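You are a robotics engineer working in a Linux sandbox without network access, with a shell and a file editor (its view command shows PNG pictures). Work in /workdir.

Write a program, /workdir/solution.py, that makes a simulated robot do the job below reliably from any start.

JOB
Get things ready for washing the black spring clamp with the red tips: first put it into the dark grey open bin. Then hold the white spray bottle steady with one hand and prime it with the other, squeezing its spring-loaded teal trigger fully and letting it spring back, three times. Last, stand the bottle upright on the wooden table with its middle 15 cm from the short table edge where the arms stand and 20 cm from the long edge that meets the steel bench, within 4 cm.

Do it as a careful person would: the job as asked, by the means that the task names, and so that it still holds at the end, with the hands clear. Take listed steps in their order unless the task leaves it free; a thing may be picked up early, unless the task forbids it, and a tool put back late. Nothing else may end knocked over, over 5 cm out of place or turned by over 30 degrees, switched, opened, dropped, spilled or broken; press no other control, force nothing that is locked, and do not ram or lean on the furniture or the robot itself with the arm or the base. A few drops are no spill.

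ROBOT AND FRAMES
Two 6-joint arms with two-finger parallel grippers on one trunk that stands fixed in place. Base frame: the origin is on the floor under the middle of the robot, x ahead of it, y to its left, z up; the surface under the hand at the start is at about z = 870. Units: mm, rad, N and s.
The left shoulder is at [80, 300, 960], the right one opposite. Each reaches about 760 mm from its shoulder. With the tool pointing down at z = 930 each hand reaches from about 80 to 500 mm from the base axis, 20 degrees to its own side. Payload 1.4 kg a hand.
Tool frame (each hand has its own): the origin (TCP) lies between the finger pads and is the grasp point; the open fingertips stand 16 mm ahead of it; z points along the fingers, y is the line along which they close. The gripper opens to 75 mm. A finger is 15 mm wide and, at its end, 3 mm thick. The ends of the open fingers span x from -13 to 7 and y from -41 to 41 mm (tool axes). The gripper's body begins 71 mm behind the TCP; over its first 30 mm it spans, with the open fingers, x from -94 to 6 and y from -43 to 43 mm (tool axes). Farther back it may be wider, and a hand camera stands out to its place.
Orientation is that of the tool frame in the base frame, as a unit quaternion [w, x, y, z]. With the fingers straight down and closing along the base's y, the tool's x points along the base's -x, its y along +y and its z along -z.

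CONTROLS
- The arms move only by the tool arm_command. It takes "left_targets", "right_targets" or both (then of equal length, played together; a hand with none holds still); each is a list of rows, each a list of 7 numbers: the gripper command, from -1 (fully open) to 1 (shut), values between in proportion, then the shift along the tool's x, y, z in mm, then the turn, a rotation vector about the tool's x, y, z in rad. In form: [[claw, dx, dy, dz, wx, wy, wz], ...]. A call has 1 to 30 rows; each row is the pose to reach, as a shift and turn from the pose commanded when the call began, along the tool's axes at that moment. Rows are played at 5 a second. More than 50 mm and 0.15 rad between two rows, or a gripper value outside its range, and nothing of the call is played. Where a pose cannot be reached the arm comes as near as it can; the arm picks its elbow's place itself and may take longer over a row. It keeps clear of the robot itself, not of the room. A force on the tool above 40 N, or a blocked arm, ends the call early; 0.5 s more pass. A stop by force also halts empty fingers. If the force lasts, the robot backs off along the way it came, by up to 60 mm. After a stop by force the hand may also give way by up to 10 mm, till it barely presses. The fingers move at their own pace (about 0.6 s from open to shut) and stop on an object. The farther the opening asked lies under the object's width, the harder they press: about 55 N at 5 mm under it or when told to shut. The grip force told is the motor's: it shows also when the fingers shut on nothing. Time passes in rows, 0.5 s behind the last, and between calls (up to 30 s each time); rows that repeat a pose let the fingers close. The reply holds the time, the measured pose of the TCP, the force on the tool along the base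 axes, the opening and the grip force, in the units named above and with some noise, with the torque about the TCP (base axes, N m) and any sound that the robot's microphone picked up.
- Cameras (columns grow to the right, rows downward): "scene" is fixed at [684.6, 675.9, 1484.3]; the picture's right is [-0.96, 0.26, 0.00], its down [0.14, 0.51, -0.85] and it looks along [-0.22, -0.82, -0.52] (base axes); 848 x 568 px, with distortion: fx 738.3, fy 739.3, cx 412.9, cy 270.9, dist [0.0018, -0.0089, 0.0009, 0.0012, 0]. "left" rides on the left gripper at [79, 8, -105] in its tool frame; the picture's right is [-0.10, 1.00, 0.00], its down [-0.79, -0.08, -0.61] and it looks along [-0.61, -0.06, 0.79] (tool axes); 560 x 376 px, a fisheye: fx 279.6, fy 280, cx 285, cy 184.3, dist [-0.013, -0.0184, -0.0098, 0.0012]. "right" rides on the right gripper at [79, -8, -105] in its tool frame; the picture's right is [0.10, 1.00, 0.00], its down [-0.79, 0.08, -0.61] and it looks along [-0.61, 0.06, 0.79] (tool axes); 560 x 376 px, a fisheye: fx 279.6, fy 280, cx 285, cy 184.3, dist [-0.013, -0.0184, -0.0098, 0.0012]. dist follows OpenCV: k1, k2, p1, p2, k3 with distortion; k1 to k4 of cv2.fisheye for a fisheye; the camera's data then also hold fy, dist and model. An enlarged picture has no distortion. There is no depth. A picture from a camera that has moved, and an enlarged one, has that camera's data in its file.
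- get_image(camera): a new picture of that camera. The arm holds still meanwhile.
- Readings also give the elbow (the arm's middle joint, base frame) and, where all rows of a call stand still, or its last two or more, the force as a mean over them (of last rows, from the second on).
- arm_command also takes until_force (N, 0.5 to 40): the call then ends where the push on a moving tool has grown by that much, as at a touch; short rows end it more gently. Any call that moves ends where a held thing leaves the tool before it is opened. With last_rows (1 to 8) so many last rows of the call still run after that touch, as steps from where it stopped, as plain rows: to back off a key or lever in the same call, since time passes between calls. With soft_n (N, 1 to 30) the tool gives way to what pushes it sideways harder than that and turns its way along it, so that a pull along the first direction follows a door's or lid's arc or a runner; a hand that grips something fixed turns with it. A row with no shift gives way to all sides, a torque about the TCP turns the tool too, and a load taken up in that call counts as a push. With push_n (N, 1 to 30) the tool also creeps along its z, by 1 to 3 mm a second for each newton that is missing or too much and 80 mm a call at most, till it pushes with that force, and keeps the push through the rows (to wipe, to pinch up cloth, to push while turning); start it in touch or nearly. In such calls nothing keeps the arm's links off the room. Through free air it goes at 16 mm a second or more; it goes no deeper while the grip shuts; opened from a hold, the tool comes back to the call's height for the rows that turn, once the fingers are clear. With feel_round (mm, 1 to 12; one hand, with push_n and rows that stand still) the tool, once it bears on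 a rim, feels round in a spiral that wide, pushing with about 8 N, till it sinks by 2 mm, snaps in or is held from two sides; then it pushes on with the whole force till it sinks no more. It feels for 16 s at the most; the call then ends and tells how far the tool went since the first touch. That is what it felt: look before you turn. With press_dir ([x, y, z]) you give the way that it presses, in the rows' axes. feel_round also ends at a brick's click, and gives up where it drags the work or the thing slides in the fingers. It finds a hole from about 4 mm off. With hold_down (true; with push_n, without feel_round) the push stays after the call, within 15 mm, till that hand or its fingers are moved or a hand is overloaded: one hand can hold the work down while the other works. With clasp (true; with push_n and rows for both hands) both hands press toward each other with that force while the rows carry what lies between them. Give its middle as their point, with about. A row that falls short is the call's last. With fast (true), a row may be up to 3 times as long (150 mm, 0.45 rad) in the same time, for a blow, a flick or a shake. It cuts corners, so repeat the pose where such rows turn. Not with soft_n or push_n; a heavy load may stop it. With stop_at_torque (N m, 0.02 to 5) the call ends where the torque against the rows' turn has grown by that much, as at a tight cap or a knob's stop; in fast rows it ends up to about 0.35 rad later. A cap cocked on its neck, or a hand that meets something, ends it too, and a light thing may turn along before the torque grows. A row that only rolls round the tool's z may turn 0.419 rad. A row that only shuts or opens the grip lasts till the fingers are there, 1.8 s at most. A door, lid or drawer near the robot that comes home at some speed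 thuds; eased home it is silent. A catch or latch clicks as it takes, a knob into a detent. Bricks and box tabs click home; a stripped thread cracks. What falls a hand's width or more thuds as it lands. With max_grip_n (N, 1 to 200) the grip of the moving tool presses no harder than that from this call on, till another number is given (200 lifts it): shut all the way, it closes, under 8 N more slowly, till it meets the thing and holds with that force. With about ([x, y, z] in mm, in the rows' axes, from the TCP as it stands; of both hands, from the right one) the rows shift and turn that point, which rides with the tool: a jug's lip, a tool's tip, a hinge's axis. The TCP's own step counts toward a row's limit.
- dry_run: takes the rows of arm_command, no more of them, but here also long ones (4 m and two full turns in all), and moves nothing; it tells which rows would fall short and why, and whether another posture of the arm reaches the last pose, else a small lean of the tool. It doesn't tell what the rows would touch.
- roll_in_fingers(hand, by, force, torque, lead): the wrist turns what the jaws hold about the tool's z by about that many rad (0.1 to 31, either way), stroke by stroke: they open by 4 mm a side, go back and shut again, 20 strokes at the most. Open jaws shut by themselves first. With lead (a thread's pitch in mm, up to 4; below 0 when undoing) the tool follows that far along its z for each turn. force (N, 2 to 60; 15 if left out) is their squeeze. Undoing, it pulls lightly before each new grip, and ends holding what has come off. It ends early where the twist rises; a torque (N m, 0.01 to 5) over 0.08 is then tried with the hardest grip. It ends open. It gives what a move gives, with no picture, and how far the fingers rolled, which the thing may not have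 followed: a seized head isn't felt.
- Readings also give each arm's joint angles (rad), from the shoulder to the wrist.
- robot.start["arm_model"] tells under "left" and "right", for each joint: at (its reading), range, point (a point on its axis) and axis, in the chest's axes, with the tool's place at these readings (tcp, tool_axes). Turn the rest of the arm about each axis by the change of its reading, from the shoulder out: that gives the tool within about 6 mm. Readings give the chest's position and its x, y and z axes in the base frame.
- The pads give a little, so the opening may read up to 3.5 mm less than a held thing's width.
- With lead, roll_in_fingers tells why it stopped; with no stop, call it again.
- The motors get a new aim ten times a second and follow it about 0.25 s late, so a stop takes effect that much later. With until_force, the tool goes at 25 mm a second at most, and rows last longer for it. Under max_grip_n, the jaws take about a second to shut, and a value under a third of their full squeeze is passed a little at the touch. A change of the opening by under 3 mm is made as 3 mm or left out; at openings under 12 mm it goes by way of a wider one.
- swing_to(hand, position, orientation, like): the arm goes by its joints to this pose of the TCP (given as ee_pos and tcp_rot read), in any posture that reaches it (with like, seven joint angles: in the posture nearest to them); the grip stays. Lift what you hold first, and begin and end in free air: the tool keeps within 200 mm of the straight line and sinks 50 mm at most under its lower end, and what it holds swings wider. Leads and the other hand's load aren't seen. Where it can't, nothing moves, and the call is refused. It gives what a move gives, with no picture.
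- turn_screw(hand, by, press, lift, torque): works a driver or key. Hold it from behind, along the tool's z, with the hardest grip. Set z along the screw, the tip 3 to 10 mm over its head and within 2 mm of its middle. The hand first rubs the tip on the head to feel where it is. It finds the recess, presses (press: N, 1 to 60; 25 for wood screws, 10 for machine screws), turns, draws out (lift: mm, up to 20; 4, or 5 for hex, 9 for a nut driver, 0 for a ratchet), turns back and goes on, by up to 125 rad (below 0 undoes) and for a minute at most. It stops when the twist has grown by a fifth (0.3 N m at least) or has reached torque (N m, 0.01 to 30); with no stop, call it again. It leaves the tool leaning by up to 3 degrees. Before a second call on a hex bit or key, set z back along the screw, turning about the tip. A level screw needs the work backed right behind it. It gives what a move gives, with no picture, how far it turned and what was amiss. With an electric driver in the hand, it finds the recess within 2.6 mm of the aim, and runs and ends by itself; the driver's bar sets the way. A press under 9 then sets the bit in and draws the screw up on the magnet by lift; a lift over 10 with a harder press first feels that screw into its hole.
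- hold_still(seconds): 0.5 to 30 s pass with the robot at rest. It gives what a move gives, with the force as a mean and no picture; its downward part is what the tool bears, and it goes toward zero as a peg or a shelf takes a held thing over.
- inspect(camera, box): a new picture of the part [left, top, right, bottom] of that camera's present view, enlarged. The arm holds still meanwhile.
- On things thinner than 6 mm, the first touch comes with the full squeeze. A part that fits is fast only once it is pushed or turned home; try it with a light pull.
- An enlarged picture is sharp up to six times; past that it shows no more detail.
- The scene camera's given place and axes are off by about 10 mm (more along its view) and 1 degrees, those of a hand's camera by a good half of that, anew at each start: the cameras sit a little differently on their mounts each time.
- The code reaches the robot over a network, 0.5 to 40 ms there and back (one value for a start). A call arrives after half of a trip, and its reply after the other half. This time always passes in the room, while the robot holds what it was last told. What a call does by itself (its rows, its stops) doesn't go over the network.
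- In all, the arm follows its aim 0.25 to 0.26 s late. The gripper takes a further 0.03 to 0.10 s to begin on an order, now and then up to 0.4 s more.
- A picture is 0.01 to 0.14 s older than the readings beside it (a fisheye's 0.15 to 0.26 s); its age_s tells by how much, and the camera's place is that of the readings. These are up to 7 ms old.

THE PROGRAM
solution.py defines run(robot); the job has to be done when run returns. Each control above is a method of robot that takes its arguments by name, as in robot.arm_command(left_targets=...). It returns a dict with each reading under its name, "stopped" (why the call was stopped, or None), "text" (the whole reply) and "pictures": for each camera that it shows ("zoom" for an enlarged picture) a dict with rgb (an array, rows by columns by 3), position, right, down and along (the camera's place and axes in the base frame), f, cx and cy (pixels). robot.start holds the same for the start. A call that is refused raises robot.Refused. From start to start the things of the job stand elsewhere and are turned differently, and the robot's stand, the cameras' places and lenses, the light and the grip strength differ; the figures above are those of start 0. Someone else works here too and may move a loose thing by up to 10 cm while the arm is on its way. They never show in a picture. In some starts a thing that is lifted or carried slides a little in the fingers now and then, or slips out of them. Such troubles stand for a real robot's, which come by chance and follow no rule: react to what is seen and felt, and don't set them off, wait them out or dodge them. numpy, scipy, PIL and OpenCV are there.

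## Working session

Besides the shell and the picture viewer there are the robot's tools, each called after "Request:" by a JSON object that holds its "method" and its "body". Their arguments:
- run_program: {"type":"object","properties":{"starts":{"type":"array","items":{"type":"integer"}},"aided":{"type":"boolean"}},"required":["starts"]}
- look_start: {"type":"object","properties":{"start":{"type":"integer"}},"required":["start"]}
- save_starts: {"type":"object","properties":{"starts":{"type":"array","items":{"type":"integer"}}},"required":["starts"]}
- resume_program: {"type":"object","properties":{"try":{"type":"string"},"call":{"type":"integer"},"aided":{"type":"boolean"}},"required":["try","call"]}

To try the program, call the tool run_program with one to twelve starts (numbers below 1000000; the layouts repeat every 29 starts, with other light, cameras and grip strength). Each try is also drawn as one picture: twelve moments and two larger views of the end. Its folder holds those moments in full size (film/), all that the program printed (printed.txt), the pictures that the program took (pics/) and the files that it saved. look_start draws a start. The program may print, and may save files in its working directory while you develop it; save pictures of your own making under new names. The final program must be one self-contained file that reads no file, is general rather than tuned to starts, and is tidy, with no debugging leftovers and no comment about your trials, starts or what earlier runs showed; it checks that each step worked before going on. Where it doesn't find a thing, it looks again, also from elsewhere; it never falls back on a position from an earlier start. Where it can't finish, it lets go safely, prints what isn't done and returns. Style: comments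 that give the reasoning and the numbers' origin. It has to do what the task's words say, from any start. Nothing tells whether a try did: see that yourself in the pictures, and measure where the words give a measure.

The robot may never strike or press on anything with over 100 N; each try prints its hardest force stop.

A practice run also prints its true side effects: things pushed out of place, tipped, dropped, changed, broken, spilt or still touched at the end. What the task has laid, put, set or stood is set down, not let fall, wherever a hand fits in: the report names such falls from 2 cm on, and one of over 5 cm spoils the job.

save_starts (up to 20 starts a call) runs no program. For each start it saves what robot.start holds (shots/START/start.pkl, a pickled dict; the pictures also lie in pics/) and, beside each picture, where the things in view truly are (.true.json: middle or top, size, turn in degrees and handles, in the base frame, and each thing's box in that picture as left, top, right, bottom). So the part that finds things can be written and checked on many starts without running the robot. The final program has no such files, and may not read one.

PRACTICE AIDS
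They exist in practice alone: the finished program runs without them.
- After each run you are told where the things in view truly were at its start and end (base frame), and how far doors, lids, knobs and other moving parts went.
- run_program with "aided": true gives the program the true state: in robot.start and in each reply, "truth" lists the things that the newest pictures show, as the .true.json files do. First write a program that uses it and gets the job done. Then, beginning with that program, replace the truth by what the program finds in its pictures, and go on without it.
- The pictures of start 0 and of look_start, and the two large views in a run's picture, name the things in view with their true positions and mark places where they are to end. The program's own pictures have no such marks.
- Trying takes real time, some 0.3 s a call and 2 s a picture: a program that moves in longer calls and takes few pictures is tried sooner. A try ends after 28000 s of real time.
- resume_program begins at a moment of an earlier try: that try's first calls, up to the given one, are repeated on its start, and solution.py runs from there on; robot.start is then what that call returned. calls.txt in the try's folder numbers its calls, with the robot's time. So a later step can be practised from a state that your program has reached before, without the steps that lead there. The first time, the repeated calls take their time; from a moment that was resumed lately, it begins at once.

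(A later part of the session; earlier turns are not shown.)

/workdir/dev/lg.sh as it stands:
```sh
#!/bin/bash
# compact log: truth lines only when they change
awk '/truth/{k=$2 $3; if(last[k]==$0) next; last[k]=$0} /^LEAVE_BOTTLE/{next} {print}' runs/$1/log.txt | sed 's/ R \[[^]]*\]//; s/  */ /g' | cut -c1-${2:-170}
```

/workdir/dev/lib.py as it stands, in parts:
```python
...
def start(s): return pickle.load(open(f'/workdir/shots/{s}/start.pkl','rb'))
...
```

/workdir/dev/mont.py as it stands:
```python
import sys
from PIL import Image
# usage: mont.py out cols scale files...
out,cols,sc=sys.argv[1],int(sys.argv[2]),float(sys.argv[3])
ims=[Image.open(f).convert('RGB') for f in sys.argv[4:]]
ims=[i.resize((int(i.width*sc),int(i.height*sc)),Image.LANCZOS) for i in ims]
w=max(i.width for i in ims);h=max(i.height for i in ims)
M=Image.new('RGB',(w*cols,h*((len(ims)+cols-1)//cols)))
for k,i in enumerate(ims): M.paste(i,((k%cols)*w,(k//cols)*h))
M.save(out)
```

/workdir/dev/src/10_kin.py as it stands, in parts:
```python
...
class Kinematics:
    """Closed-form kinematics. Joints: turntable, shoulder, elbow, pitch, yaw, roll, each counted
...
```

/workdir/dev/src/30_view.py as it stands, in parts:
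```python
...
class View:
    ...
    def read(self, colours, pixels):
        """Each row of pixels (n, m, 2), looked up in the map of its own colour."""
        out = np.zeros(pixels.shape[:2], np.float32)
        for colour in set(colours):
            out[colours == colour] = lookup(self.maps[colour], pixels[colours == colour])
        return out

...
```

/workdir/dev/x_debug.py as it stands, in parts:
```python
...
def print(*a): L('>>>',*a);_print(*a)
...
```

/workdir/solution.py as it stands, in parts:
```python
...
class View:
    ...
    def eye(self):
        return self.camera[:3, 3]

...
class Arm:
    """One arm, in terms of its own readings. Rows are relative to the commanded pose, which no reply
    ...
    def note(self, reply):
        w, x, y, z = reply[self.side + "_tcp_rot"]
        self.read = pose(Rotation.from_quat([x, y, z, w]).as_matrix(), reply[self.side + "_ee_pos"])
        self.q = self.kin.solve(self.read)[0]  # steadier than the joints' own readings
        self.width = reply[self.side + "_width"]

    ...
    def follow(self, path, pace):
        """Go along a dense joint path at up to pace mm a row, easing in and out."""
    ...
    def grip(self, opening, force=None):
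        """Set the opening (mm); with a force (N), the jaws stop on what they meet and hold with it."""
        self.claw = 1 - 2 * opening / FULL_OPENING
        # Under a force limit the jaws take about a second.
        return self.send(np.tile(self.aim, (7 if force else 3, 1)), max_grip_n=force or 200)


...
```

```bash
cd /workdir; dev/lg.sh 023_start6 200; echo ======; dev/lg.sh 023_start25 170 | sed -n 1,200p
```

```text
SURVEY
 truth spring clamp [[749.0, 220.0, 879.0], 80.0, 0]
 truth spray bottle [[668.0, -120.0, 1005.0], 0.0, 0]
 look 1 scene None bo 80/260 bi 96/171 tu 99/167 bl 100/86 cl 92/144 
 NEW bottle [696 -124 870|-178 0 0]
 NEW bin [727 45 870|99 0 0]
 NEW tub [875 205 870|4 0 -0]
 NEW block1 [825 316 870|171 -0 -0]
 NEW clamp [769 223 870|81 -0 -0]
 l #2 move 83 [406 303 969|-180 15 180] miss [-1. 0.7 1.4] [-0.1 -0.3 0.2] F [ 4. 0. -1.] w 75.0
 r #3 move 83 [408 -301 967|180 15 180] miss [ 0.1 -0.8 0.9] [ 0.1 -0. -0. ] F [ 3. 1. -0.] w 75.0
FIND_CORNER
 r #4 grip [0] w 0.0 gf 38.2 shift [0. 0.1 2.4] [ 0.1 -0.5 0. ]
 r #5 move 92 [408 -231 1029|-174 15 -180] miss [-1.6 -0.8 -1.2] [-0.1 0.3 0. ] F [-5. -1. -2.] w 0.0
 look 2 right None bo 81/43 bi 100/190 tu 76/29 bl 100/48 cl 81/26 bl 100/62 err [ 6. -10.9 -0.9] [-2.4 3.3 -0.4] 
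 NEW bottle [684 -122 870|-179 0 -0]
 NEW bin [717 45 870|99 0 0]
 NEW tub [867 203 870|3 0 -0]
 NEW block2 [628 229 870|12 0 0]
 corner [460 -414 870|0 0 0] 0.91
 r #7 move 58 [409 -300 1033|-180 16 180] miss [-0.8 -0.3 2.6] [ 0.3 -0.3 0.1] F [5. 0. 2.] w 0.0
 l #8 move 144 [498 238 1059|171 25 -180] miss [-1.5 -1.6 -1.2] [ 0. 0.1 -0.3] F [-5. 2. -4.] w 75.0
 look 3 left None bo 69/257 bi 98/289 tu 92/130 bl 97/35 cl 80/119 bl 92/110 err [ 2. 2. -3.6] [-0.3 1.8 1.4] 
BIN_CLAMP
PICK_CLAMP
 pinch 9 [729 233 887|165 51 -175] (3, -1) [-10. -3. 38.]
 l #10 move 201 [684 252 971|165 51 -176] miss [-1.1 2.3 -2.4] [0.2 0.4 0. ] F [-8. 0. -1.] w 75.0
 l #11 grip [69] w 69.0 gf 0.0 shift [ 1.1 0.2 -0.8] [-0.3 -0.4 -0.3]
 look 4 left clamp bo 46/172 bi 49/363 tu 88/200 bl 69/130 cl 63/158 bl 59/37 err [ 6.3 2.8 -9.4] [-0.6 2.4 0.8] [759 223 870|81 0 -0]
 pinch 9 [727 232 887|165 50 -175] (3, -1) [-9. -3. 39.]
 l #13 move 61 [729 232 924|165 54 -176] miss [-1.3 -0.1 2.2] [-0.2 -0.1 0.1] F [-9. 1. -1.] w 69.0
 look 5 left clamp bo 50/69 bi? 50/10 tu 81/209 bl 62/127 cl 68/107 bl? 100/23 err [ 7.1 6.6 -10.3] [-0.7 2.6 0.6] [758 222 870|80 0 -0]
 pinch 9 [726 232 887|165 50 -175] (3, -1) [-9. -3. 40.]
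 l #15 move 8 [728 233 915|164 52 -176] miss [-0.9 1.1 0.2] [ 0.3 -0.1 0.1] F [-15. 0. -2.] w 69.0
 l #16 move 4 [729 230 919|164 53 -176] miss [-0.3 -1.3 -2.9] [-0.2 0.4 -0.1] F [-2. 1. 2.] w 69.0
 l #17 move 2 [729 231 920|164 53 -176] miss [ 0.1 -0.4 -1.6] [-0.1 0.2 0.1] F [-5. 1. -0.] w 69.0
 l #18 move 24 [728 231 896|164 50 -176] miss [0.3 0.4 4. ] [ 0.4 -0.5 -0.2] F [-3. 0. 1.] w 69.0
 l #19 move 5 [727 232 891|164 50 -176] miss [-0.1 0.1 4.4] [-0.1 -0.3 0. ] F [0. 0. 2.] w 69.0
 truth spring clamp [[749.0, 219.0, 879.0], 80.0, 0]
 l #20 grip [ 0 15] w 42.8 gf 13.3 shift [-0.5 -0.3 -0.5] [0.1 0.1 0.1]
 STOPPED stopped in row 12 (left hand): the held thing left the tool; the commanded pose is now the measured one
 truth spring clamp [[737.0, 242.0, 879.0], 79.0, 0]
>>> Trouble: stopped in row 12 (left hand): the held thing left the tool; the commanded pose is now the measured one.
RECOVER
 l #22 move 39 [728 231 1010|161 60 180] miss [-0.5 -0.3 9.6] [-0.1 -1.1 0.2] F [9. 0. 3.] w 0.0
 look 6 scene None bo 80/209 tu 98/95 bl 100/86 bl 100/57 
 l #24 move 314 [411 300 1036|-180 17 180] miss [0.8 0.3 5.6] [ 0.1 -1.9 0.1] F [4. 0. 2.] w 0.0
 r #25 move 7 [409 -300 1025|180 15 180] miss [-0.8 0.3 -4.8] [ 0.1 0.9 -0.1] F [-3. -1. -1.] w 0.0
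 look 7 scene None bo 42/72 bi 99/129 tu 99/175 bl 100/86 bl 99/68 
BIN_CLAMP
LAY_CLAMP
>>> Trouble: the clamp has slipped out.
RECOVER
 look 8 scene None bo 46/71 bi 100/128 tu 98/175 bl 100/86 bl 99/69 cl 90/150 
 NEW clamp [746 244 870|79 -0 -0]
 l #28 move 5 [410 300 1031|180 16 180] miss [-0.2 0.1 0.5] [ 0.1 -0.5 -0.2] F [-3. 0. -3.] w 0.0
 r #29 move 8 [410 -300 1033|-180 16 -180] miss [-0.2 0.2 3.2] [-0.2 -0.3 0.4] F [ 1. 0. -0.] w 0.0
 look 9 scene None bo 53/90 bi 99/127 tu 98/176 bl 100/86 bl 99/68 cl 87/150 
BIN_CLAMP
PICK_CLAMP
 pinch 5 [738 246 887|161 51 176] (1, -1) [-5. 3. 39.]
 l #31 move 283 [693 255 980|161 52 175] miss [ 0.8 -1.7 5.4] [ 0.1 -0.8 0.1] F [-8. 0. -1.] w 0.0
 l #32 grip [75.] w 75.0 gf 0.1 shift [ 2. -1.2 -0.8] [-0.1 -0.1 -0.7]
 look 10 left clamp bo 66/108 bi? 14/421 tu 91/235 bl 60/134 bl? 22/37 cl? 40/175 err [ 4.7 3.8 -7.8] [-0.2 2.6 1.3] [746 245 870|79 -0 -0]
 look 11 scene clamp bo 82/210 tu 97/78 bl 100/86 bl? 100/19 cl 87/93 [746 245 870|79 -0 -0]
 pinch 5 [738 247 887|161 51 176] (1, -1) [-5. 3. 39.]
 l #35 move 73 [745 248 929|160 55 174] miss [3.8 1.5 7.1] [-0.3 -1.1 0.2] F [-11. 0. -1.] w 75.0
 look 12 left clamp bi 99/97 tu 90/239 bl 75/113 bl? 99/21 cl 88/160 err [ 8.2 3.9 -11.3] [-0.4 2.5 0.1] [746 246 870|79 0 -0]
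 pinch 5 [738 247 887|162 51 176] (1, -1) [-4. 3. 39.]
 l #37 move 14 [740 246 913|161 53 175] miss [-0.5 -0.8 -1.6] [-0.1 0.1 -0.1] F [ 5. 0. -2.] w 75.0
 l #38 move 27 [737 245 886|162 51 176] miss [-0.7 -1.1 1.5] [ 0.1 -0. 0.3] F [-9. 0. -0.] w 75.0
 l #39 grip [ 0 15] w 49.8 gf 10.5 shift [ 1.1 -0.3 0.4] [-0.1 0.3 -0. ]
 STOPPED stopped in row 9 (left hand): the held thing left the tool; the commanded pose is now the measured one
 truth spring clamp [[736.0, 243.0, 879.0], 79.0, 0]
>>> Trouble: stopped in row 9 (left hand): the held thing left the tool; the commanded pose is now the measured one.
RECOVER
 l #41 move 62 [739 246 1007|158 61 171] miss [ 0.2 -0.2 6.6] [-0. -0.6 -0.1] F [ 3. -0. -2.] w 0.0
 look 13 scene None bo 82/212 tu 98/81 bl 100/86 bl 100/56 
 l #43 move 322 [412 300 1035|-180 17 -180] miss [1.8 0.4 4.8] [-0.1 -1.4 -0. ] F [ 4. -0. 3.] w 0.0
 r #44 move 8 [410 -300 1025|180 14 180] miss [-0.3 0.4 -4.7] [ 0.5 1.1 -0.3] F [-2. 0. 1.] w 0.0
 look 14 scene None bo 46/70 bi 98/121 tu 98/177 bl 100/86 bl 100/68 
BIN_CLAMP
LAY_CLAMP
>>> Trouble: the clamp has slipped out.
GIVE_UP
RECOVER
 look 15 scene None bo 46/70 bi 98/121 tu 98/176 bl 100/86 bl 100/68 cl 90/149 
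 NEW clamp [745 246 870|80 -0 -0]
 l #47 move 7 [410 299 1028|180 15 180] miss [-0.3 -0.8 -1.6] [ 0.2 0.1 -0.1] F [-1. 0. 1.] w 0.0
 r #48 move 3 [410 -299 1028|-180 15 180] miss [-0.1 0.8 -2.2] [0.1 0.6 0.2] F [ 1. 0. -2.] w 0.0
 look 16 scene None bo 52/87 bi 98/125 tu 98/176 bl 100/86 bl 100/68 cl 93/148 
>>> Not done: putting the clamp into the bin; priming the bottle; standing the bottle in its place.
cpu 40
======
SURVEY
 truth spring clamp [[691.0, 274.0, 879.0], 80.0, 0]
 truth spray bottle [[668.0, -120.0, 1005.0], 0.0, 0]
 look 1 scene None bo 97/380 bi 58/255 tu 96/154 bl 100/81 bl 96/78 cl 94/130 
 NEW bottle [663 -104 870|-179 -0 -0]
 NEW bin [715 66 870|51 -0 -0]
 NEW tub [786 281 870|5 -0 -0]
 NEW block1 [548 302 870|11 0 -0]
 NEW block2 [739 392 870|171 -0 0]
 NEW clamp [679 299 870|81 -0 -0]
 l #2 move 82 [406 298 968|179 14 -180] miss [-0.2 0. 0.4] [ 0.1 0.3 -0.1] F [ 1. 0. -1.] w 75.0
 r #3 move 82 [406 -301 966|180 14 180] miss [-0.2 -0.2 -0.3] [ 0.2 -0. -0. ] F [ 1. -0. -1.] w 75.0
FIND_CORNER
 r #4 grip [0] w 0.0 gf 38.5 shift [-0.3 0.3 1.3] [-0.1 -0.1 -0. ]
 r #5 move 93 [409 -231 1029|-174 15 180] miss [-1.1 -0.6 -1.4] [ 0. 0.3 -0.2] F [-3. -1. -2.] w 0.0
 look 2 right None bo 100/46 bi 98/187 tu 86/65 bl 89/61 bl 99/52 cl 85/64 err [-5. 8.9 -0.1] [ 1.8 -1.2 1.9] 
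 corner [449 -394 870|1 0 0] 0.87
 r #7 move 80 [410 -301 1029|-180 15 -180] miss [ 0.3 -1.3 -1.1] [-0.2 0. 0.2] F [-4. 1. -2.] w 0.0
 l #8 move 144 [501 240 1059|171 25 180] miss [ 0.6 -0.2 -1. ] [ 0.1 0.2 -0.3] F [-6. 1. -4.] w 75.0
 look 3 left None bo 83/230 bi 95/245 tu 100/105 bl 97/122 bl 100/60 cl 91/160 err [-5.2 14.8 -1.7] [-0.3 0.4 1.6] 
 NEW tub [795 271 870|4 0 -0]
 NEW block2 [748 382 870|171 -0 0]
 NEW clamp [689 290 870|80 -0 -0]
BIN_CLAMP
PICK_CLAMP
 pinch 4 [682 293 887|155 46 -176] (1, -1) [-18. -3. 44.]
 l #10 move 172 [645 315 981|155 46 -176] miss [-0.2 0.3 1.6] [ 0.3 -0.1 0.2] F [-5. -1. -0.] w 75.0
 look 4 left clamp bo 81/205 bi 93/341 tu 94/231 bl 100/32 bl 98/138 cl 94/191 err [-2.6 12.9 -2.4] [-0.6 1. 1. ] [690 288 870|80 -0 -0]
 pinch 5 [684 292 887|155 46 -176] (1, -1) [-18. -3. 44.]
 l #12 move 78 [689 292 925|153 50 -179] miss [ 2.1 -0.2 3. ] [-0.1 -0.6 0.3] F [1. 1. 1.] w 75.0
 look 5 left clamp bo 60/166 bi 98/303 tu 84/200 bl 48/25 bl 66/135 cl 97/173 err [-1.5 15.9 -3.6] [-0.6 1. 1.1] [690 288 870|80 -0 -0]
 pinch 5 [683 292 887|155 46 -176] (1, -1) [-18. -3. 44.]
 l #14 move 13 [685 291 913|153 48 -178] miss [-1.4 -0.7 -2.1] [ 0.1 0.4 -0.2] F [-4. -1. 1.] w 75.0
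 l #15 move 28 [681 291 886|155 46 -176] miss [-0.8 -0.4 0.6] [-0. 0.2 -0.1] F [-7. -0. 0.] w 75.0
 truth spring clamp [[695.0, 270.0, 879.0], 70.0, 0]
 l #16 grip [ 0 15] w 49.2 gf 12.9 shift [ 2.9 -0.1 -0.3] [-0.1 -0.5 -0.1]
 truth spring clamp [[695.0, 269.0, 941.0], 70.0, 5]
 l #17 move 62 [684 290 948|151 50 180] miss [-4.8 -0.7 -7.9] [ 0.3 1.6 -0.1] F [ 6. 1. -0.] w 49.2
 truth spring clamp [[695.0, 269.0, 943.0], 69.0, 5]
 l #18 grip [ 0 40] w 48.6 gf 36.9 shift [-0.1 0.2 2. ] [ 0. -0.3 0. ]
LAY_CLAMP
 load 6 0.81 [ 5.8 -3.9 1.6] [-1.5 -0.6 -9. ] w 48.6 [697 284 937|71 -0 -6]
 release 3 fall 57 [720 78 940|141 65 -178] [11. -2. 36.] [-21. 25. -1.]
 truth spring clamp [[642.0, 126.0, 1017.0], 57.0, 24]
 l #20 move 166 [635 149 1017|135 70 176] miss [ 0.5 -1.7 7.5] [-0.4 -1.1 0. ] F [-2. 0. 0.] w 48.3
 load 7 0.75 [ 2.5 -0.5 -1. ] [0.2 1. 1.6] w 48.3 [652 137 1008|60 2 -24]
 look 8 left bin bo 69/268 bi 92/219 tu 100/32 err [-1.7 13.4 -3.7] [-0.3 1.4 1.2] [722 60 870|51 -0 -0]
 release 3 fall 59 [717 74 942|141 68 -178] [ 8. -4. 37.] [-21. 22. -1.]
 truth spring clamp [[697.0, 79.0, 1019.0], 57.0, 26]
 l #23 move 72 [685 100 1020|134 72 175] miss [ 0.2 -0.9 8.7] [-0.3 -1.3 -0. ] F [-7. 3. -2.] w 48.3
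 load 9 0.75 [ 2.1 -0.8 0.5] [ 0.5 -0.9 1.8] w 48.3 [704 87 1013|62 2 -27]
 look 10 left bin bo 70/340 bi 98/191 err [-0.9 12.9 -4.2] [-0.5 1.7 1.7] [722 55 870|53 -0 -0]
 release 4 fall 59 [715 69 942|145 67 -172] [ 7. -5. 37.] [-24. 23. -3.]
PUT_DOWN
 truth spring clamp [[723.0, 49.0, 1037.0], 54.0, 29]
 l #26 move 43 [712 69 1037|134 75 177] miss [-0.5 -0.3 11.1] [-0.4 -1.3 -0. ] F [-9. 2. -2.] w 48.3
 truth spring clamp [[727.0, 45.0, 950.0], 54.0, 22]
 l #27 move 85 [716 66 953|144 68 -172] miss [ 0.2 -2.1 11.7] [-0.4 -0.6 -0.2] F [-8. 2. -2.] w 48.3
 truth spring clamp [[727.0, 45.0, 947.0], 54.0, 22]
 l #28 grip [0 1] w 49.2 gf 5.1 shift [-0.2 -0.4 -3.1] [ 0. 0.3 -0. ]
 truth spring clamp [[720.0, 45.0, 883.0], 41.0, 0]
 l #29 grip [60.] w 60.0 gf 0.1 shift [-0.4 0.7 -0.7] [0.1 0.1 0. ]
 l #30 move 104 [711 67 1053|131 76 174] miss [ 2.1 -1.8 -4.9] [-0. -0.2 -0.1] F [ 2. -1. -1.] w 60.0
CLAMP_IS_IN_BIN
 look 11 scene None bo 97/393 bi 52/201 tu 100/53 bl 100/54 
 red True
PRIME_BOTTLE
 l #32 move 378 [409 300 1030|-180 15 180] miss [-1.2 -0.5 0.5] [0. 0.2 0.1] F [3. 0. 1.] w 60.0
 head 3 [665 -111 1121|-180 75 -180] [-0. 0.27 0. ]
 r #33 move 278 [578 -110 1143|-180 74 180] miss [-0.2 0.3 -1.7] [0.1 0.4 0.2] F [-2. -2. -1.] w 0.0
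 r #34 grip [75.] w 74.7 gf 0.1 shift [ 0.2 -0.1 0.9] [ 0.1 -0.3 -0.3]
 look 12 right bottle bo 78/199 bi 53/43 tu? 90/21 err [-2.7 8.1 4.2] [-0. -0.5 1.9] [670 -111 870|-179 -0 0]
 head 3 [664 -111 1121|-179 73 -180] [0. 0.3 0. ]
 r #36 move 52 [623 -114 1128|-179 72 -179] miss [-2.1 -2.2 -4.5] [-0.2 0.4 -0.1] F [-5. -1. -4.] w 74.7
 look 13 right bottle bo 80/224 bi 98/57 tu? 95/20 err [-1.3 7.4 4. ] [-0.1 -0.7 2.7] [670 -114 870|-179 -0 0]
 head 3 [664 -114 1121|-179 73 -180] [0. 0.3 0. ]
 r #38 move 39 [663 -116 1122|-179 73 -180] miss [-0.9 -2.2 0.7] [ 0. -0.4 -0.1] F [-4. -0. -1.] w 74.7
 r #39 grip [ 0 10] w 24.0 gf 10.2 shift [ 0.8 0.9 -3.1] [-0.2 0.8 0.3]
 r #40 grip [ 0 200] w 24.0 gf 49.9 shift [ 0.1 -0.1 0. ] [ 0.1 -0. 0.1]
 spot 2 [601 -117 870|-175 0 0]
CARRY_BOTTLE
 truth spray bottle [[590.0, -127.0, 1006.0], 5.0, 1]
 r #41 hop 76 [588 -119 1118|-172 71 -178] miss [-7. -0.2 -0.1] [-0.6 1.1 0.7] w 24.0
 truth spray bottle [[588.0, -128.0, 1005.0], 5.0, 0]
 r #42 grip [75.] w 75.0 gf 0.1 shift [-0.3 -0.3 0.3] [-0.2 0.1 0. ]
 r #43 move 92 [503 -128 1151|-173 72 -179] miss [-0.5 0.8 3.5] [ 0.6 -0.6 -0.2] F [4. 1. 1.] w 75.0
 look 14 right bottle bi 96/84 tu 98/95 bl 96/27 bo 84/209 err [-3.3 7.2 3.9] [-0.2 -1.3 2.5] [589 -120 870|-174 0 -0]
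 head 0 [583 -121 1122|-174 61 180] [-0. 0.5 0. ]
 r #45 move 11 [505 -130 1162|-175 61 180] miss [ 0.6 -1.1 -2.7] [ 0.2 -0. -0.2] F [-4. -2. -4.] w 75.0
 look 15 right bottle bi 65/131 tu 99/95 bl 93/55 bo 90/230 err [-3.9 7.8 3.6] [ 0.1 -1.1 2.8] [590 -122 870|-174 0 -0]
 head 0 [584 -122 1122|-174 61 180] [-0. 0.5 0. ]
 r #47 move 49 [547 -128 1140|-174 61 180] miss [-1.3 -2. -1. ] [0.1 0.5 0. ] F [-4. -2. -2.] w 75.0
 look 16 right bottle bi 46/151 tu 100/95 bl 98/40 bo 91/231 err [-2.9 8. 3.3] [ 0.1 -1.2 2.7] [591 -122 870|-175 0 -0]
 head 0 [584 -122 1122|-175 61 180] [-0. 0.5 0. ]
 r #49 move 40 [583 -124 1121|-174 61 -180] miss [-0.9 -1.3 -0.8] [-0.2 0.3 0.2] F [-5. -1. -3.] w 75.0
 r #50 grip [ 0 10] w 24.0 gf 13.2 shift [1.8 0.7 0.9] [ 0.1 -0.3 0.2]
 r #51 grip [ 0 200] w 24.0 gf 49.4 shift [0. 0.1 0. ] [-0.1 -0. 0.1]
 squeeze 0 [575 -117 1068|-85 78 0] [-0.21]
 l #53 move 387 [570 -60 1059|-83 78 2] miss [ 0.8 -1.5 3.6] [-0.3 -0.3 0.3] F [-0. 0. 2.] w 60.0
 l #54 grip [75.] w 75.0 gf 0.0 shift [-1.5 0. -1.8] [ 0.1 0.1 -0.5]
 look 17 left bottle bo 86/172 err [ 3.6 8.1 -1.4] [ 1. 1.6 -1.2] [592 -121 870|-177 0 -0]
 squeeze 0 [576 -116 1068|-87 78 0] [-0.21]
 l #56 move 29 [573 -86 1062|-85 78 2] miss [-1.3 -0. 0.1] [ 0.1 -0.3 -0. ] F [-7. 3. 0.] w 75.0
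 look 18 left bottle bo 75/155 err [ 3.2 7.8 -2.2] [ 0.8 1.8 -0.8] [592 -121 870|-178 0 -0]
 squeeze 0 [576 -116 1068|-88 78 0] [-0.21]
 l #58 move 30 [577 -116 1068|-87 78 0] miss [ 0.3 -0. 0.3] [-0.2 -0.1 0.3] F [-7. 3. 0.] w 75.0
 TEXT heard: click {'heard': 'click'}
 truth spray bottle [[587.0, -127.0, 1005.0], 5.0, 0]
 l #59 grip [ 0 45] w 48.0 gf 49.0 shift [ 5.8 1.3 -0.5] [ 0.1 -1.2 1.4]
 truth spray bottle [[588.0, -127.0, 1005.0], 5.0, 0]
 l #60 grip [75.] w 74.7 gf 0.0 shift [-3.3 -0.5 0.2] [ 0.2 -0.5 -1.1]
 l #61 move 5 [575 -118 1067|-89 78 -1] miss [-1.6 -2.2 -0.9] [-0.1 0.2 -0.4] F [-5. 2. 1.] w 74.7
 TEXT heard: click {'heard': 'click'}
 truth spray bottle [[587.0, -125.0, 1005.0], 5.0, 0]
 l #62 grip [ 0 45] w 47.7 gf 49.3 shift [ 7.4 1.8 -0.6] [-0.4 -1.6 1.9]
 TEXT left hand out of reach, approached as far as the arm can: row 1 (row 1: the arm can't take that pose from this posture; short by 0.0 mm and 0.052 rad) {}
 truth spray bottle [[588.0, -126.0, 1005.0], 5.0, 0]
 l #63 grip [75.] w 75.0 gf 0.0 shift [-2.8 -0.8 -1.3] [ 0.5 -0.8 -0.9]
 l #64 move 12 [575 -117 1054|-85 78 2] miss [ -1.9 -0.6 -13.9] [ 0.4 -0.4 1.2] F [ 4. -2. -2.] w 75.0
 l #65 move 4 [578 -115 1052|-86 78 0] miss [ 2.3 0.4 -16.2] [0.4 0.1 1.5] F [-2. 1. -1.] w 75.0
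 l #66 move 1 [579 -115 1052|-85 78 1] miss [ 3.7 1.7 -15.9] [ 0.2 -0. 1.9] F [ 6. -2. -0.] w 75.0
 truth spray bottle [[587.0, -124.0, 1005.0], 5.0, 0]
 l #67 grip [ 0 45] w 31.2 gf 49.8 shift [9.5 3. 1.3] [-0.6 0.1 2.9]
 l #68 grip [75.] w 75.0 gf 0.1 shift [-5.9 -0.8 -1.1] [ 0.5 -0.2 -1.9]
>>> Trouble: the trigger has not gone home.
RECOVER
 l #69 grip [75.] w 75.0 gf 0.1 shift [0. 0. 0.1] [0. 0. 0.]
 l #70 move 89 [572 -26 1032|-75 77 8] miss [-2.1 -1.7 -1.8] [-0.4 -1.7 2.1] F [ 6. -2. -0.] w 75.0
 r #71 grip [75.] w 74.4 gf 0.1 shift [ 0.5 1.5 -0.3] [-0.2 -0.2 0. ]
 r #72 move 91 [506 -130 1166|-174 62 180] miss [-0.5 -0.4 1.1] [ 0.4 -0.2 0.1] F [3. 1. 1.] w 74.4
 look 19 scene None bi 64/255 tu 98/154 bl 98/51 bo 98/319 
 l #75 move 367 [394 293 1023|-178 18 -179] miss [-15.5 -7.1 -6.8] [-0.5 -2.2 2. ] F [ 2. -1. 0.] w 75.0
 r #76 move 241 [410 -300 1028|-180 15 -180] miss [-0.5 0.2 -1.5] [-0.1 0.3 0. ] F [1. 0. 1.] w 74.4
 look 20 scene None bi 64/255 tu 99/154 bl 100/58 bl 95/81 bo 96/288 
PRIME_BOTTLE
 l #78 move 2 [394 294 1021|-178 17 -179] miss [-15.6 -6.6 -9.2] [-0.7 -1.6 2.1] F [-2. -0. -0.] w 75.0
 head 0 [583 -116 1122|-175 61 -180] [0. 0.5 0. ]
 r #79 move 246 [505 -122 1166|-175 62 180] miss [0.4 1. 0.5] [ 0.1 -0.2 -0.2] F [-2. -2. -2.] w 74.4
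 look 21 right bottle bi 51/126 tu 97/101 bl 96/46 bo 92/208 err [-2.9 6.8 3.6] [ 0.2 -1.1 2.4] [591 -117 870|-174 -0 0]
 head 0 [584 -117 1122|-174 61 -180] [0. 0.5 0. ]
 r #81 move 51 [550 -123 1142|-174 62 -180] miss [ 1. -1.4 1. ] [ 0. -0.2 -0. ] F [-3. -0. -1.] w 74.4
 look 22 right bottle bi 49/143 tu 98/97 bl 95/41 bo 90/226 err [-2.1 8.4 3.4] [ 0.1 -1.1 2.6] [591 -117 870|-175 -0 0]
 head 0 [584 -118 1122|-174 61 -180] [0. 0.5 0. ]
 r #83 move 39 [584 -119 1121|-174 61 -179] miss [-0.5 -1. -1.2] [-0.3 0.1 0.2] F [-6. -2. -3.] w 74.4
 r #84 grip [ 0 10] w 24.0 gf 7.1 shift [1.5 0.2 1.7] [ 0.3 -0.1 0. ]
 r #85 grip [ 0 200] w 24.0 gf 48.5 shift [ 0. -0.1 0. ] [-0.1 -0. 0.1]
 spot 1 [590 -116 870|-178 0 0]
CARRY_BOTTLE
 truth spray bottle [[585.0, -125.0, 1006.0], 1.0, 2]
 r #86 hop 3 [586 -116 1124|-177 60 -179] miss [-6.8 -1.8 1.2] [-0.5 1.4 -0. ] w 24.0
 truth spray bottle [[581.0, -125.0, 1005.0], 1.0, 0]
 r #87 grip [75.] w 74.7 gf 0.0 shift [-0.2 -0.3 0.3] [0. 0. 0.]
 r #88 move 89 [508 -119 1167|-177 60 -179] miss [-0.3 0.2 -1.8] [ 0. 0.3 -0. ] F [3. 1. 0.] w 74.7
 look 23 right bottle bi 70/138 tu 100/100 bl 95/42 bo 88/205 err [-2.5 6.6 2.7] [ 0.2 -1.1 2.4] [585 -119 870|-178 0 -0]
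 head 0 [578 -119 1122|-178 61 180] [0. 0.5 0. ]
 r #90 move 9 [498 -121 1167|-178 62 180] miss [-1.1 0.1 1.4] [ 0.1 -0.2 0. ] F [4. 1. 2.] w 74.7
 look 24 right bottle bi 75/130 tu 99/99 bl 100/37 bo 92/201 err [-2.7 6.8 2.8] [ 0.2 -1. 2.3] [585 -119 870|-178 0 -0]
 head 0 [578 -119 1122|-178 61 180] [0. 0.5 0. ]
 r #92 move 53 [543 -121 1139|-178 61 180] miss [-0. -0.8 -1.8] [0.1 0.4 0. ] F [-5. -2. -4.] w 74.7
 look 25 right bottle bi 51/151 tu 99/99 bl 100/30 bo 93/222 err [-1.9 7.8 3.1] [ 0.2 -1. 2.7] [586 -120 870|-178 0 -0]
 head 0 [579 -120 1122|-178 61 180] [0. 0.5 0. ]
 r #94 move 38 [577 -121 1121|-178 61 -180] miss [-1.7 -1.3 -1.3] [-0.1 0.2 0.4] F [-4. -1. -3.] w 74.7
 r #95 grip [ 0 10] w 24.0 gf 10.4 shift [2.4 1.2 1.6] [ 0.1 -0.4 0.1]
 r #96 grip [ 0 200] w 24.0 gf 49.5 shift [0.1 0. 0. ] [-0.1 0.1 0.1]
 squeeze 0 [570 -114 1068|-88 78 0] [-0.21]
 truth spray bottle [[582.0, -125.0, 1005.0], 1.0, 0]
 l #98 move 392 [566 -56 1054|-80 77 6] miss [-2.6 -0.4 -1.5] [-0.5 -1.4 2. ] F [-4. 1. 1.] w 75.0
 look 26 left bottle bo 79/180 err [ 3.3 6.6 -1. ] [ 1. 1.5 -0.5] [586 -119 870|-179 0 -0]
 squeeze 0 [570 -113 1068|-89 78 0] [-0.21]
 l #100 move 27 [565 -84 1061|-81 78 7] miss [-4.4 0.2 -0.7] [-0.2 -1.5 1.5] F [-6. 3. 0.] w 75.0
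 look 27 left bottle bo 87/149 err [ 2.9 6.3 -2.2] [0.3 1.7 0.4] [586 -120 870|179 0 -0]
 squeeze 0 [571 -113 1068|-91 78 0] [-0.21]
 l #102 move 30 [568 -113 1068|-84 77 5] miss [-2.5 0.3 0.3] [-0.5 -1.2 2.1] F [-7. 3. 0.] w 75.0
 l #103 move 3 [571 -112 1069|-82 77 7] miss [1.1 0.6 0.7] [-0.5 -1.6 2. ] F [ 1. -1. 1.] w 75.0
 l #104 move 4 [571 -112 1065|-83 77 5] miss [ 1.4 2.2 -3.3] [-0.4 -1.1 1.9] F [-4. 2. 0.] w 75.0
 l #105 move 3 [572 -112 1061|-85 78 4] miss [ 1.7 2.1 -6.5] [-0.3 -0.7 2.1] F [-5. 2. -0.] w 75.0
 TEXT heard: click {'heard': 'click'}
 truth spray bottle [[580.0, -123.0, 1005.0], 1.0, 0]
 l #106 grip [ 0 45] w 41.4 gf 48.4 shift [ 6.4 1.2 -0.6] [-0.2 -2.3 1.6]
 truth spray bottle [[582.0, -124.0, 1005.0], 1.0, 0]
 l #107 grip [75.] w 75.0 gf 0.0 shift [-6.3 -1.6 -1.4] [ 0.5 1.1 -1.8]
 l #108 grip [75.] w 75.0 gf 0.1 shift [0. 0. 0.] [0. 0. 0.]
 l #109 move 89 [567 -26 1038|-72 77 15] miss [-2.7 -1.4 -2.2] [-0.5 -1.5 1.9] F [ 5. -2. -1.] w 75.0
STAND_BOTTLE
 l #111 move 364 [393 293 1021|-178 17 -180] miss [-16.9 -6.8 -9. ] [-0.3 -1.9 2.1] F [ 2. -1. -0.] w 75.0
 last 0 [595 -192 870|-180 0 0]
CARRY_BOTTLE
 truth spray bottle [[595.0, -196.0, 1006.0], 2.0, 1]
 r #112 hop 71 [596 -189 1122|-176 60 -179] miss [-5.7 -2.2 -0.1] [-0.4 1.2 0.4] w 24.0
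 truth spray bottle [[593.0, -196.0, 1005.0], 2.0, 0]
 r #113 grip [75.] w 74.7 gf 0.0 shift [-0.4 0.3 0.1] [-0. 0.2 -0. ]
 r #114 move 92 [518 -193 1170|-176 61 -180] miss [-0.3 0.8 3.1] [ 0.3 -0.9 0.2] F [3. 1. 3.] w 74.7
 look 28 right bottle bi 42/137 tu 98/91 bl? 96/24 bo 90/203 err [-1.1 5. 4.4] [ 0.1 -1.3 2.2] [598 -190 870|-177 0 -0]
 r #116 move 212 [407 -301 1028|-180 15 180] miss [-3. -1. -2.4] [0.3 0.8 0.1] F [-1. 0. 0.] w 74.7
SEEK
 look 29 scene bottle bi 59/288 tu 99/154 bl 100/59 bl 95/81 bo 96/324 [596 -189 870|-177 -0 -0]
>>> Done: the clamp is in the bin, and the bottle is primed and stands in its place.
cpu 35
```

```bash
cd /workdir
sed -n 58,68p runs/023_start25/calls.txt | cut -c1-300; ls runs/023_start6 runs/023_start6/film; awk '{printf "%s w%s z%.0f  res",$1,$2,$3; for(i=16;i<=21;i++) printf " %.1f",$i; printf "  aim-q"; for(i=22;i<=27;i++) printf " %.1f",$i; printf "  q"; for(i=28;i<=33;i++) printf " %.0f",$i; print ""}' runs/023_start25/joints.txt | sed -n 22,34p; python3 -c "
exec(open('dev/lib.py').read())
k=Kinematics(start(0),'left');print(np.degrees(k.low).round(),np.degrees(k.high).round())"; dev/lg.sh 023_start10 170 | sed -n 14,75p
```

```text
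58 141.4 s arm_command
59 143.6 s arm_command
60 145.3 s arm_command
61 147.1 s arm_command
62 149.2 s arm_command
63 150.6 s arm_command
64 152.6 s arm_command
65 154.5 s arm_command
66 156.5 s arm_command
67 158.8 s arm_command
68 160.3 s arm_command
runs/023_start6:
calls.txt
film
film.png
joints.txt
log.txt
ov01.jpg
ov02.jpg
ov03.jpg
ov04.jpg
ov05.jpg
ov06.jpg
ov07.jpg
ov08.jpg
ov09.jpg
ov10.jpg
ov11.jpg
ov12.jpg
ov13.jpg
ov14.jpg
ov15.jpg
ov16.jpg
pics
printed.txt
solution.py

runs/023_start6/film:
00_0s.png
01_12s.png
02_35s.png
03_47s.png
04_58s.png
05_65s.png
06_72s.png
07_88s.png
08_104s.png
09_110s.png
10_118s.png
11_118s.png
0.000 w0.000 z1140  res -0.3 -0.1 0.0 0.6 -0.4 0.1  aim-q 0.0 0.7 -0.4 -1.0 0.1 -0.4  q 23 18 66 37 18 10
0.000 w0.000 z1121  res -0.2 -0.2 0.2 0.2 -0.3 -0.3  aim-q -0.1 0.8 -0.6 -0.6 -0.1 -0.1  q 22 26 60 36 17 10
1.000 w0.000 z1059  res -0.2 -0.0 -0.5 0.1 -0.4 0.1  aim-q -0.1 0.6 0.1 -0.5 0.8 -0.4  q -22 51 75 -64 61 -23
1.000 w0.000 z1062  res -0.1 -0.3 0.6 -0.2 0.1 0.4  aim-q -0.2 0.9 -0.9 0.6 -0.4 -0.0  q -24 55 66 -57 59 -21
1.000 w0.000 z1068  res -0.0 -0.1 0.2 -0.3 -0.3 0.0  aim-q -0.2 0.7 -0.6 0.7 -0.0 0.3  q -27 60 55 -50 58 -20
1.000 w0.000 z1067  res -0.2 0.3 -0.3 -0.3 0.1 -0.4  aim-q -0.1 0.1 0.2 -0.1 0.3 0.1  q -27 60 55 -50 58 -20
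1.000 w0.000 z1054  res -0.3 -1.0 4.4 -1.7 -1.1 2.2  aim-q 0.1 0.7 -3.8 1.3 1.7 -2.5  q -27 61 54 -51 58 -21
1.000 w0.000 z1052  res -0.1 -0.0 3.0 -1.2 -1.3 1.9  aim-q 0.3 0.8 -3.4 1.6 1.7 -2.2  q -27 60 55 -51 58 -20
1.000 w0.000 z1052  res 0.0 -0.0 3.2 -1.6 -1.6 1.8  aim-q 0.3 0.8 -3.5 2.0 2.0 -2.1  q -27 60 55 -51 58 -20
1.000 w0.000 z1032  res -0.6 -1.4 3.3 -0.9 -2.2 3.1  aim-q 0.8 0.5 -3.0 0.5 2.6 -3.4  q -18 53 78 -71 63 -25
0.000 w0.000 z1166  res -0.1 -0.4 0.5 -0.4 -0.3 0.1  aim-q 0.4 -0.5 -0.1 0.8 0.6 0.3  q 26 11 69 42 19 11
1.000 w0.000 z1023  res -1.1 -5.9 8.8 -5.1 -0.5 -3.1  aim-q 1.3 5.0 -9.2 5.5 0.1 3.4  q -1 13 80 71 -1 1
0.000 w0.000 z1028  res 0.1 0.1 0.2 -0.0 0.2 0.1  aim-q -0.4 0.5 0.2 0.4 -0.5 -0.4  q -0 14 77 74 2 1
[-173.  -88.   14.  -88.  -88. -118.] [148. 118. 175.  88.  88. 118.]
 r #4 grip [0] w 0.0 gf 43.4 shift [-1.6 0.1 -0.6] [0.1 0.2 0.1]
 r #5 move 88 [410 -231 1028|-174 15 -180] miss [-0.2 -0.9 -2. ] [-0.1 0.4 -0.1] F [-2. -2. -3.] w 0.0
 look 2 right None bo 64/69 bi 94/330 tu 99/113 bl 100/36 bl 100/57 cl? 83/12 err [ 6.2 6.9 -5.8] [ 0.1 3.9 -1. ] 
 NEW bottle [683 -56 870|180 0 -0]
 NEW bin [534 25 870|93 0 0]
 NEW tub [811 225 870|3 0 -0]
 NEW block1 [581 254 870|11 0 0]
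 NEW block2 [765 337 870|170 0 0]
 NEW clamp [698 157 870|7 0 0]
 corner [458 -340 870|0 0 0] 0.9
 r #7 move 75 [410 -299 1031|-180 16 180] miss [0. 1.2 0.9] [ 0.1 -0.4 0.3] F [5. 1. 3.] w 0.0
 l #8 move 145 [499 238 1058|171 25 -180] miss [-1.2 -1.6 -1.8] [-0.3 0.5 -0.4] F [-6. 2. -4.] w 75.0
 look 3 left None bo 80/135 bi 99/416 tu 93/170 bl 98/131 bl 100/47 cl 89/136 err [ 2.6 13. -0.8] [0.3 2.3 0.1] 
BIN_CLAMP
PICK_CLAMP
 pinch 16 [684 183 887|116 51 175] (3, -1) [23. 3. 38.]
 l #10 move 171 [661 223 979|114 52 173] miss [ 1.5 -0.1 4.9] [ 0.3 -1.1 -0.1] F [ 0. -1. 2.] w 75.0
 l #11 grip [69] w 69.0 gf 0.1 shift [-0.4 0.2 -2.8] [-0.1 0.4 0. ]
 look 4 left clamp bo 49/197 bi 61/307 tu 99/295 bl 79/33 bl 100/33 cl 84/163 err [ 9.6 11.4 -5.5] [-0. 1.6 -0.6] [695 150 870|7 0 0]
 pinch 17 [686 181 887|116 51 175] (3, -1) [23. 3. 38.]
 l #13 move 78 [689 180 918|113 53 171] miss [ 0.2 -1. -3.7] [-0. 0.5 0.1] F [0. 1. 1.] w 69.0
 look 5 left clamp bo 44/89 bi 96/137 tu 95/329 bl 89/28 cl 79/131 err [10.7 13.8 -7.7] [ 1.4 2.3 -0.5] [694 149 870|6 -0 0]
 pinch 16 [685 180 887|115 51 175] (3, -1) [23. 3. 38.]
 l #15 move 3 [689 182 912|113 52 171] miss [ 0.8 1.4 -2.5] [0.2 0.1 0.2] F [ 9. -1. 2.] w 69.0
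 l #16 move 26 [685 181 886|116 52 175] miss [-0.9 -0.4 -1.3] [-0.5 0.3 -0.1] F [-7. -1. 0.] w 69.0
 truth spring clamp [[688.0, 137.0, 879.0], 15.0, 0]
 l #17 grip [ 0 15] w 43.2 gf 13.9 shift [0.1 0.2 0. ] [-0.1 0.1 0. ]
 truth spring clamp [[692.0, 137.0, 943.0], 18.0, 6]
 l #18 move 66 [688 182 953|109 54 167] miss [-1.8 0.8 -4.1] [0.3 0.6 0.2] F [-1. -1. -3.] w 42.6
 truth spring clamp [[693.0, 137.0, 943.0], 21.0, 6]
 l #19 grip [ 0 40] w 41.1 gf 30.8 shift [ 0. -0.3 0.4] [ 0.1 -0.1 -0. ]
LAY_CLAMP
 load 6 0.87 [-1.4 -1. 0.8] [-0.4 -1.6 6.6] w 41.1 [697 148 939|13 -7 -1]
 release 1 fall 22 [528 52 922|93 32 172] [ 2. 10. 2.] [-41. 57. 13.]
 STOPPED stopped in row 4 (left hand): the held thing left the tool; the commanded pose is now the measured one
 truth spring clamp [[681.0, 192.0, 879.0], 30.0, 0]
>>> Trouble: stopped in row 4 (left hand): the held thing left the tool; the commanded pose is now the measured one.
RECOVER
 l #22 move 16 [675 176 999|101 53 159] miss [-0.2 0.7 -1.1] [0.2 0.2 0.2] F [-0. -1. -2.] w 0.0
 look 7 scene None bo 93/202 bi 99/138 tu 98/124 bl 100/76 cl 91/119 
 NEW clamp [693 202 870|30 -0 -0]
 l #24 move 275 [407 300 1032|-180 16 -180] miss [-2.8 0.1 1.6] [-0.1 -0. 0.3] F [ 1. -0. -1.] w 0.0
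 r #25 move 4 [409 -300 1027|-180 15 -180] miss [-1.1 -0.2 -3.1] [-0.1 0.9 -0. ] F [-4. -1. -2.] w 0.0
 look 8 scene None bo 91/204 bi 98/142 tu 99/146 bl 100/76 bl 100/69 cl 93/116 
BIN_CLAMP
PICK_CLAMP
 pinch 3 [688 208 887|127 47 176] (1, -1) [10. 3. 43.]
 l #27 move 247 [661 241 983|127 47 175] miss [1.9 0.7 4.4] [ 0. -0.8 0.2] F [-6. 0. -1.] w 0.0
 l #28 grip [75.] w 74.7 gf 0.1 shift [-0.2 -1.2 0.1] [ 0. -0.1 -0.1]
 look 9 left clamp bo 45/90 bi 91/283 tu 99/295 bl 100/51 bl 96/55 cl 91/186 err [ 8.5 12.5 -6.6] [ 0.2 2.2 -0.6] [691 203 870|30 -0 0]
 pinch 3 [686 209 887|127 46 176] (1, -1) [10. 3. 44.]
 l #30 move 72 [690 207 926|124 49 172] miss [ 0.4 -1.2 3. ] [-0.1 -0.2 -0.1] F [-1. 1. 1.] w 74.7
 look 10 left clamp bo? 3/78 bi 94/71 tu 92/281 bl 59/62 cl 80/181 bl 69/33 err [11.3 8.6 -8.7] [-0.3 1.8 2.2] [693 197 870|34 -0 0]
 NEW block1 [583 212 870|75 0 0]
 pinch 9 [687 202 887|143 47 -176] (1, -1) [17. -3. 43.]
 l #32 move 10 [690 200 913|142 49 -178] miss [ 0.3 -1.6 -3. ] [ 0.1 -0. -0.2] F [-3. 0. 0.] w 74.7
 l #33 move 24 [687 200 888|143 47 -177] miss [-0.5 -0.2 1.8] [ 0.1 -0.1 0.2] F [-6. 0. -0.] w 74.7
 truth spring clamp [[684.0, 190.0, 879.0], 39.0, 0]
 l #34 grip [ 0 15] w 50.2 gf 9.5 shift [-0.8 -0.2 -4.4] [0.1 0.6 0.1]
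 truth spring clamp [[689.0, 189.0, 952.0], 40.0, 6]
 l #35 move 75 [691 200 959|139 52 178] miss [-0.3 0.3 4.7] [-0.1 -0.1 0.2] F [ 5. -0. -0.] w 50.1
 truth spring clamp [[688.0, 189.0, 955.0], 40.0, 7]
```

```bash
cd /workdir; cat > /tmp/x_exp.py <<'E'

def run(robot):
    a=Arm(robot,'left')
    import os
    def tr(r): return [[v for k,v in t.items() if k in('centre','yaw','tilt')] for t in r.get('truth') or [] if t['name']=='spring clamp']
    a.claw=1.0
    r=a.grip(0,40);print('grip',a.width,r['left_grip_force'],tr(r))
    for i in range(8):
        try:
            a.follow([a.q-np.radians(1.2)*np.eye(6)[1]],12)
        except Failed as e: print('F',e)
        r=robot.hold_still(seconds=0.5);a.note(r)
        print(i,a.read[2,3].round(),a.width,r['left_grip_force'],tr(r))
E
cat dev/src/[0-4]*.py /tmp/x_exp.py > solution.py; python3 dev/mont.py /tmp/m.png 2 1 runs/023_start6/ov04.jpg runs/023_start6/ov05.jpg runs/023_start6/ov10.jpg runs/023_start6/ov12.jpg
```

```text
(no output)
```

Request:
{"method": "resume_program", "body": {"try": "023_start6", "call": 38, "aided": true}}

```text
start 6: the program ran to its end; ended at 120 s after 17 calls; force stops 0; side effects: spring clamp is still touched; picture: runs/024_start6/film.png
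truly, at the start (base frame, mm): spring clamp middle [749.0, 220.0, 879.0], turned 80.0 degrees; parts bin middle [705.0, 44.0, 910.0], turned 99.0 degrees; spray bottle middle [668.0, -120.0, 1005.0], turned 0.0 degrees; spray bottle trigger middle [631.0, -120.0, 1095.0], turned to -0.0 degrees (shut 0.0, open 20.0); work table middle [2000.0, 140.0, 435.0], turned 0.0 degrees; hold-down block middle [618.0, 225.0, 900.0], turned 10.0 degrees; routing jig middle [570.0, 555.0, 895.0], turned -2.0 degrees; hold-down block middle [808.0, 310.0, 900.0], turned 170.0 degrees; wood screw middle [812.0, -235.0, 873.0], turned 30.0 degrees; hex nut middle [820.0, -270.0, 874.0], turned 20.0 degrees; hex nut middle [817.0, -200.0, 874.0], turned 0.0 degrees
truly, at the end (base frame, mm): spring clamp middle [734.0, 241.0, 880.0], turned 79.0 degrees; parts bin middle [705.0, 44.0, 910.0], turned 99.0 degrees; spray bottle middle [668.0, -120.0, 1005.0], turned 0.0 degrees; spray bottle trigger middle [631.0, -120.0, 1095.0], turned to -0.0 degrees (shut 0.0, open 20.0); work table middle [2000.0, 140.0, 435.0], turned 0.0 degrees; hold-down block middle [808.0, 310.0, 900.0], turned 170.0 degrees; hold-down block middle [618.0, 225.0, 900.0], turned 10.0 degrees; parts tub middle [854.0, 200.0, 895.0], turned 2.0 degrees; routing jig middle [570.0, 555.0, 895.0], turned -2.0 degrees; serving board middle [958.0, -102.0, 896.0], turned -1.0 degrees; serving board middle [960.0, -101.0, 914.0], turned -1.0 degrees; serving board middle [960.0, -102.0, 879.0], turned -1.0 degrees; serving board middle [958.0, -102.0, 931.0], turned -1.0 degrees; serving board middle [958.0, -102.0, 949.0], turned -1.0 degrees; serving board middle [958.0, -101.0, 966.0], turned -1.0 degrees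; serving board middle [960.0, -103.0, 984.0], turned -1.0 degrees
truly, parts that move: spray bottle trigger turns from 0 (shut) to 20 (open) degrees: -0 at the start, -0 to -0 on the way, -0 at the end
grip 49.2 38.0 [[[736.0, 242.0, 879.0], 79.0, 0]]
0 897.0 49.2 38.3 [[[737.0, 242.0, 879.0], 79.0, 0]]
1 898.0 49.2 37.1 [[[735.0, 242.0, 880.0], 79.0, 0]]
2 898.0 49.2 38.0 [[[735.0, 242.0, 880.0], 79.0, 0]]
3 898.0 49.2 37.3 [[[735.0, 242.0, 880.0], 79.0, 0]]
4 898.0 49.2 38.2 [[[735.0, 242.0, 879.0], 79.0, 0]]
5 898.0 49.2 37.8 [[[734.0, 242.0, 880.0], 79.0, 0]]
6 898.0 49.2 37.5 [[[734.0, 242.0, 879.0], 79.0, 0]]
7 898.0 49.2 37.3 [[[734.0, 241.0, 880.0], 79.0, 0]]
```

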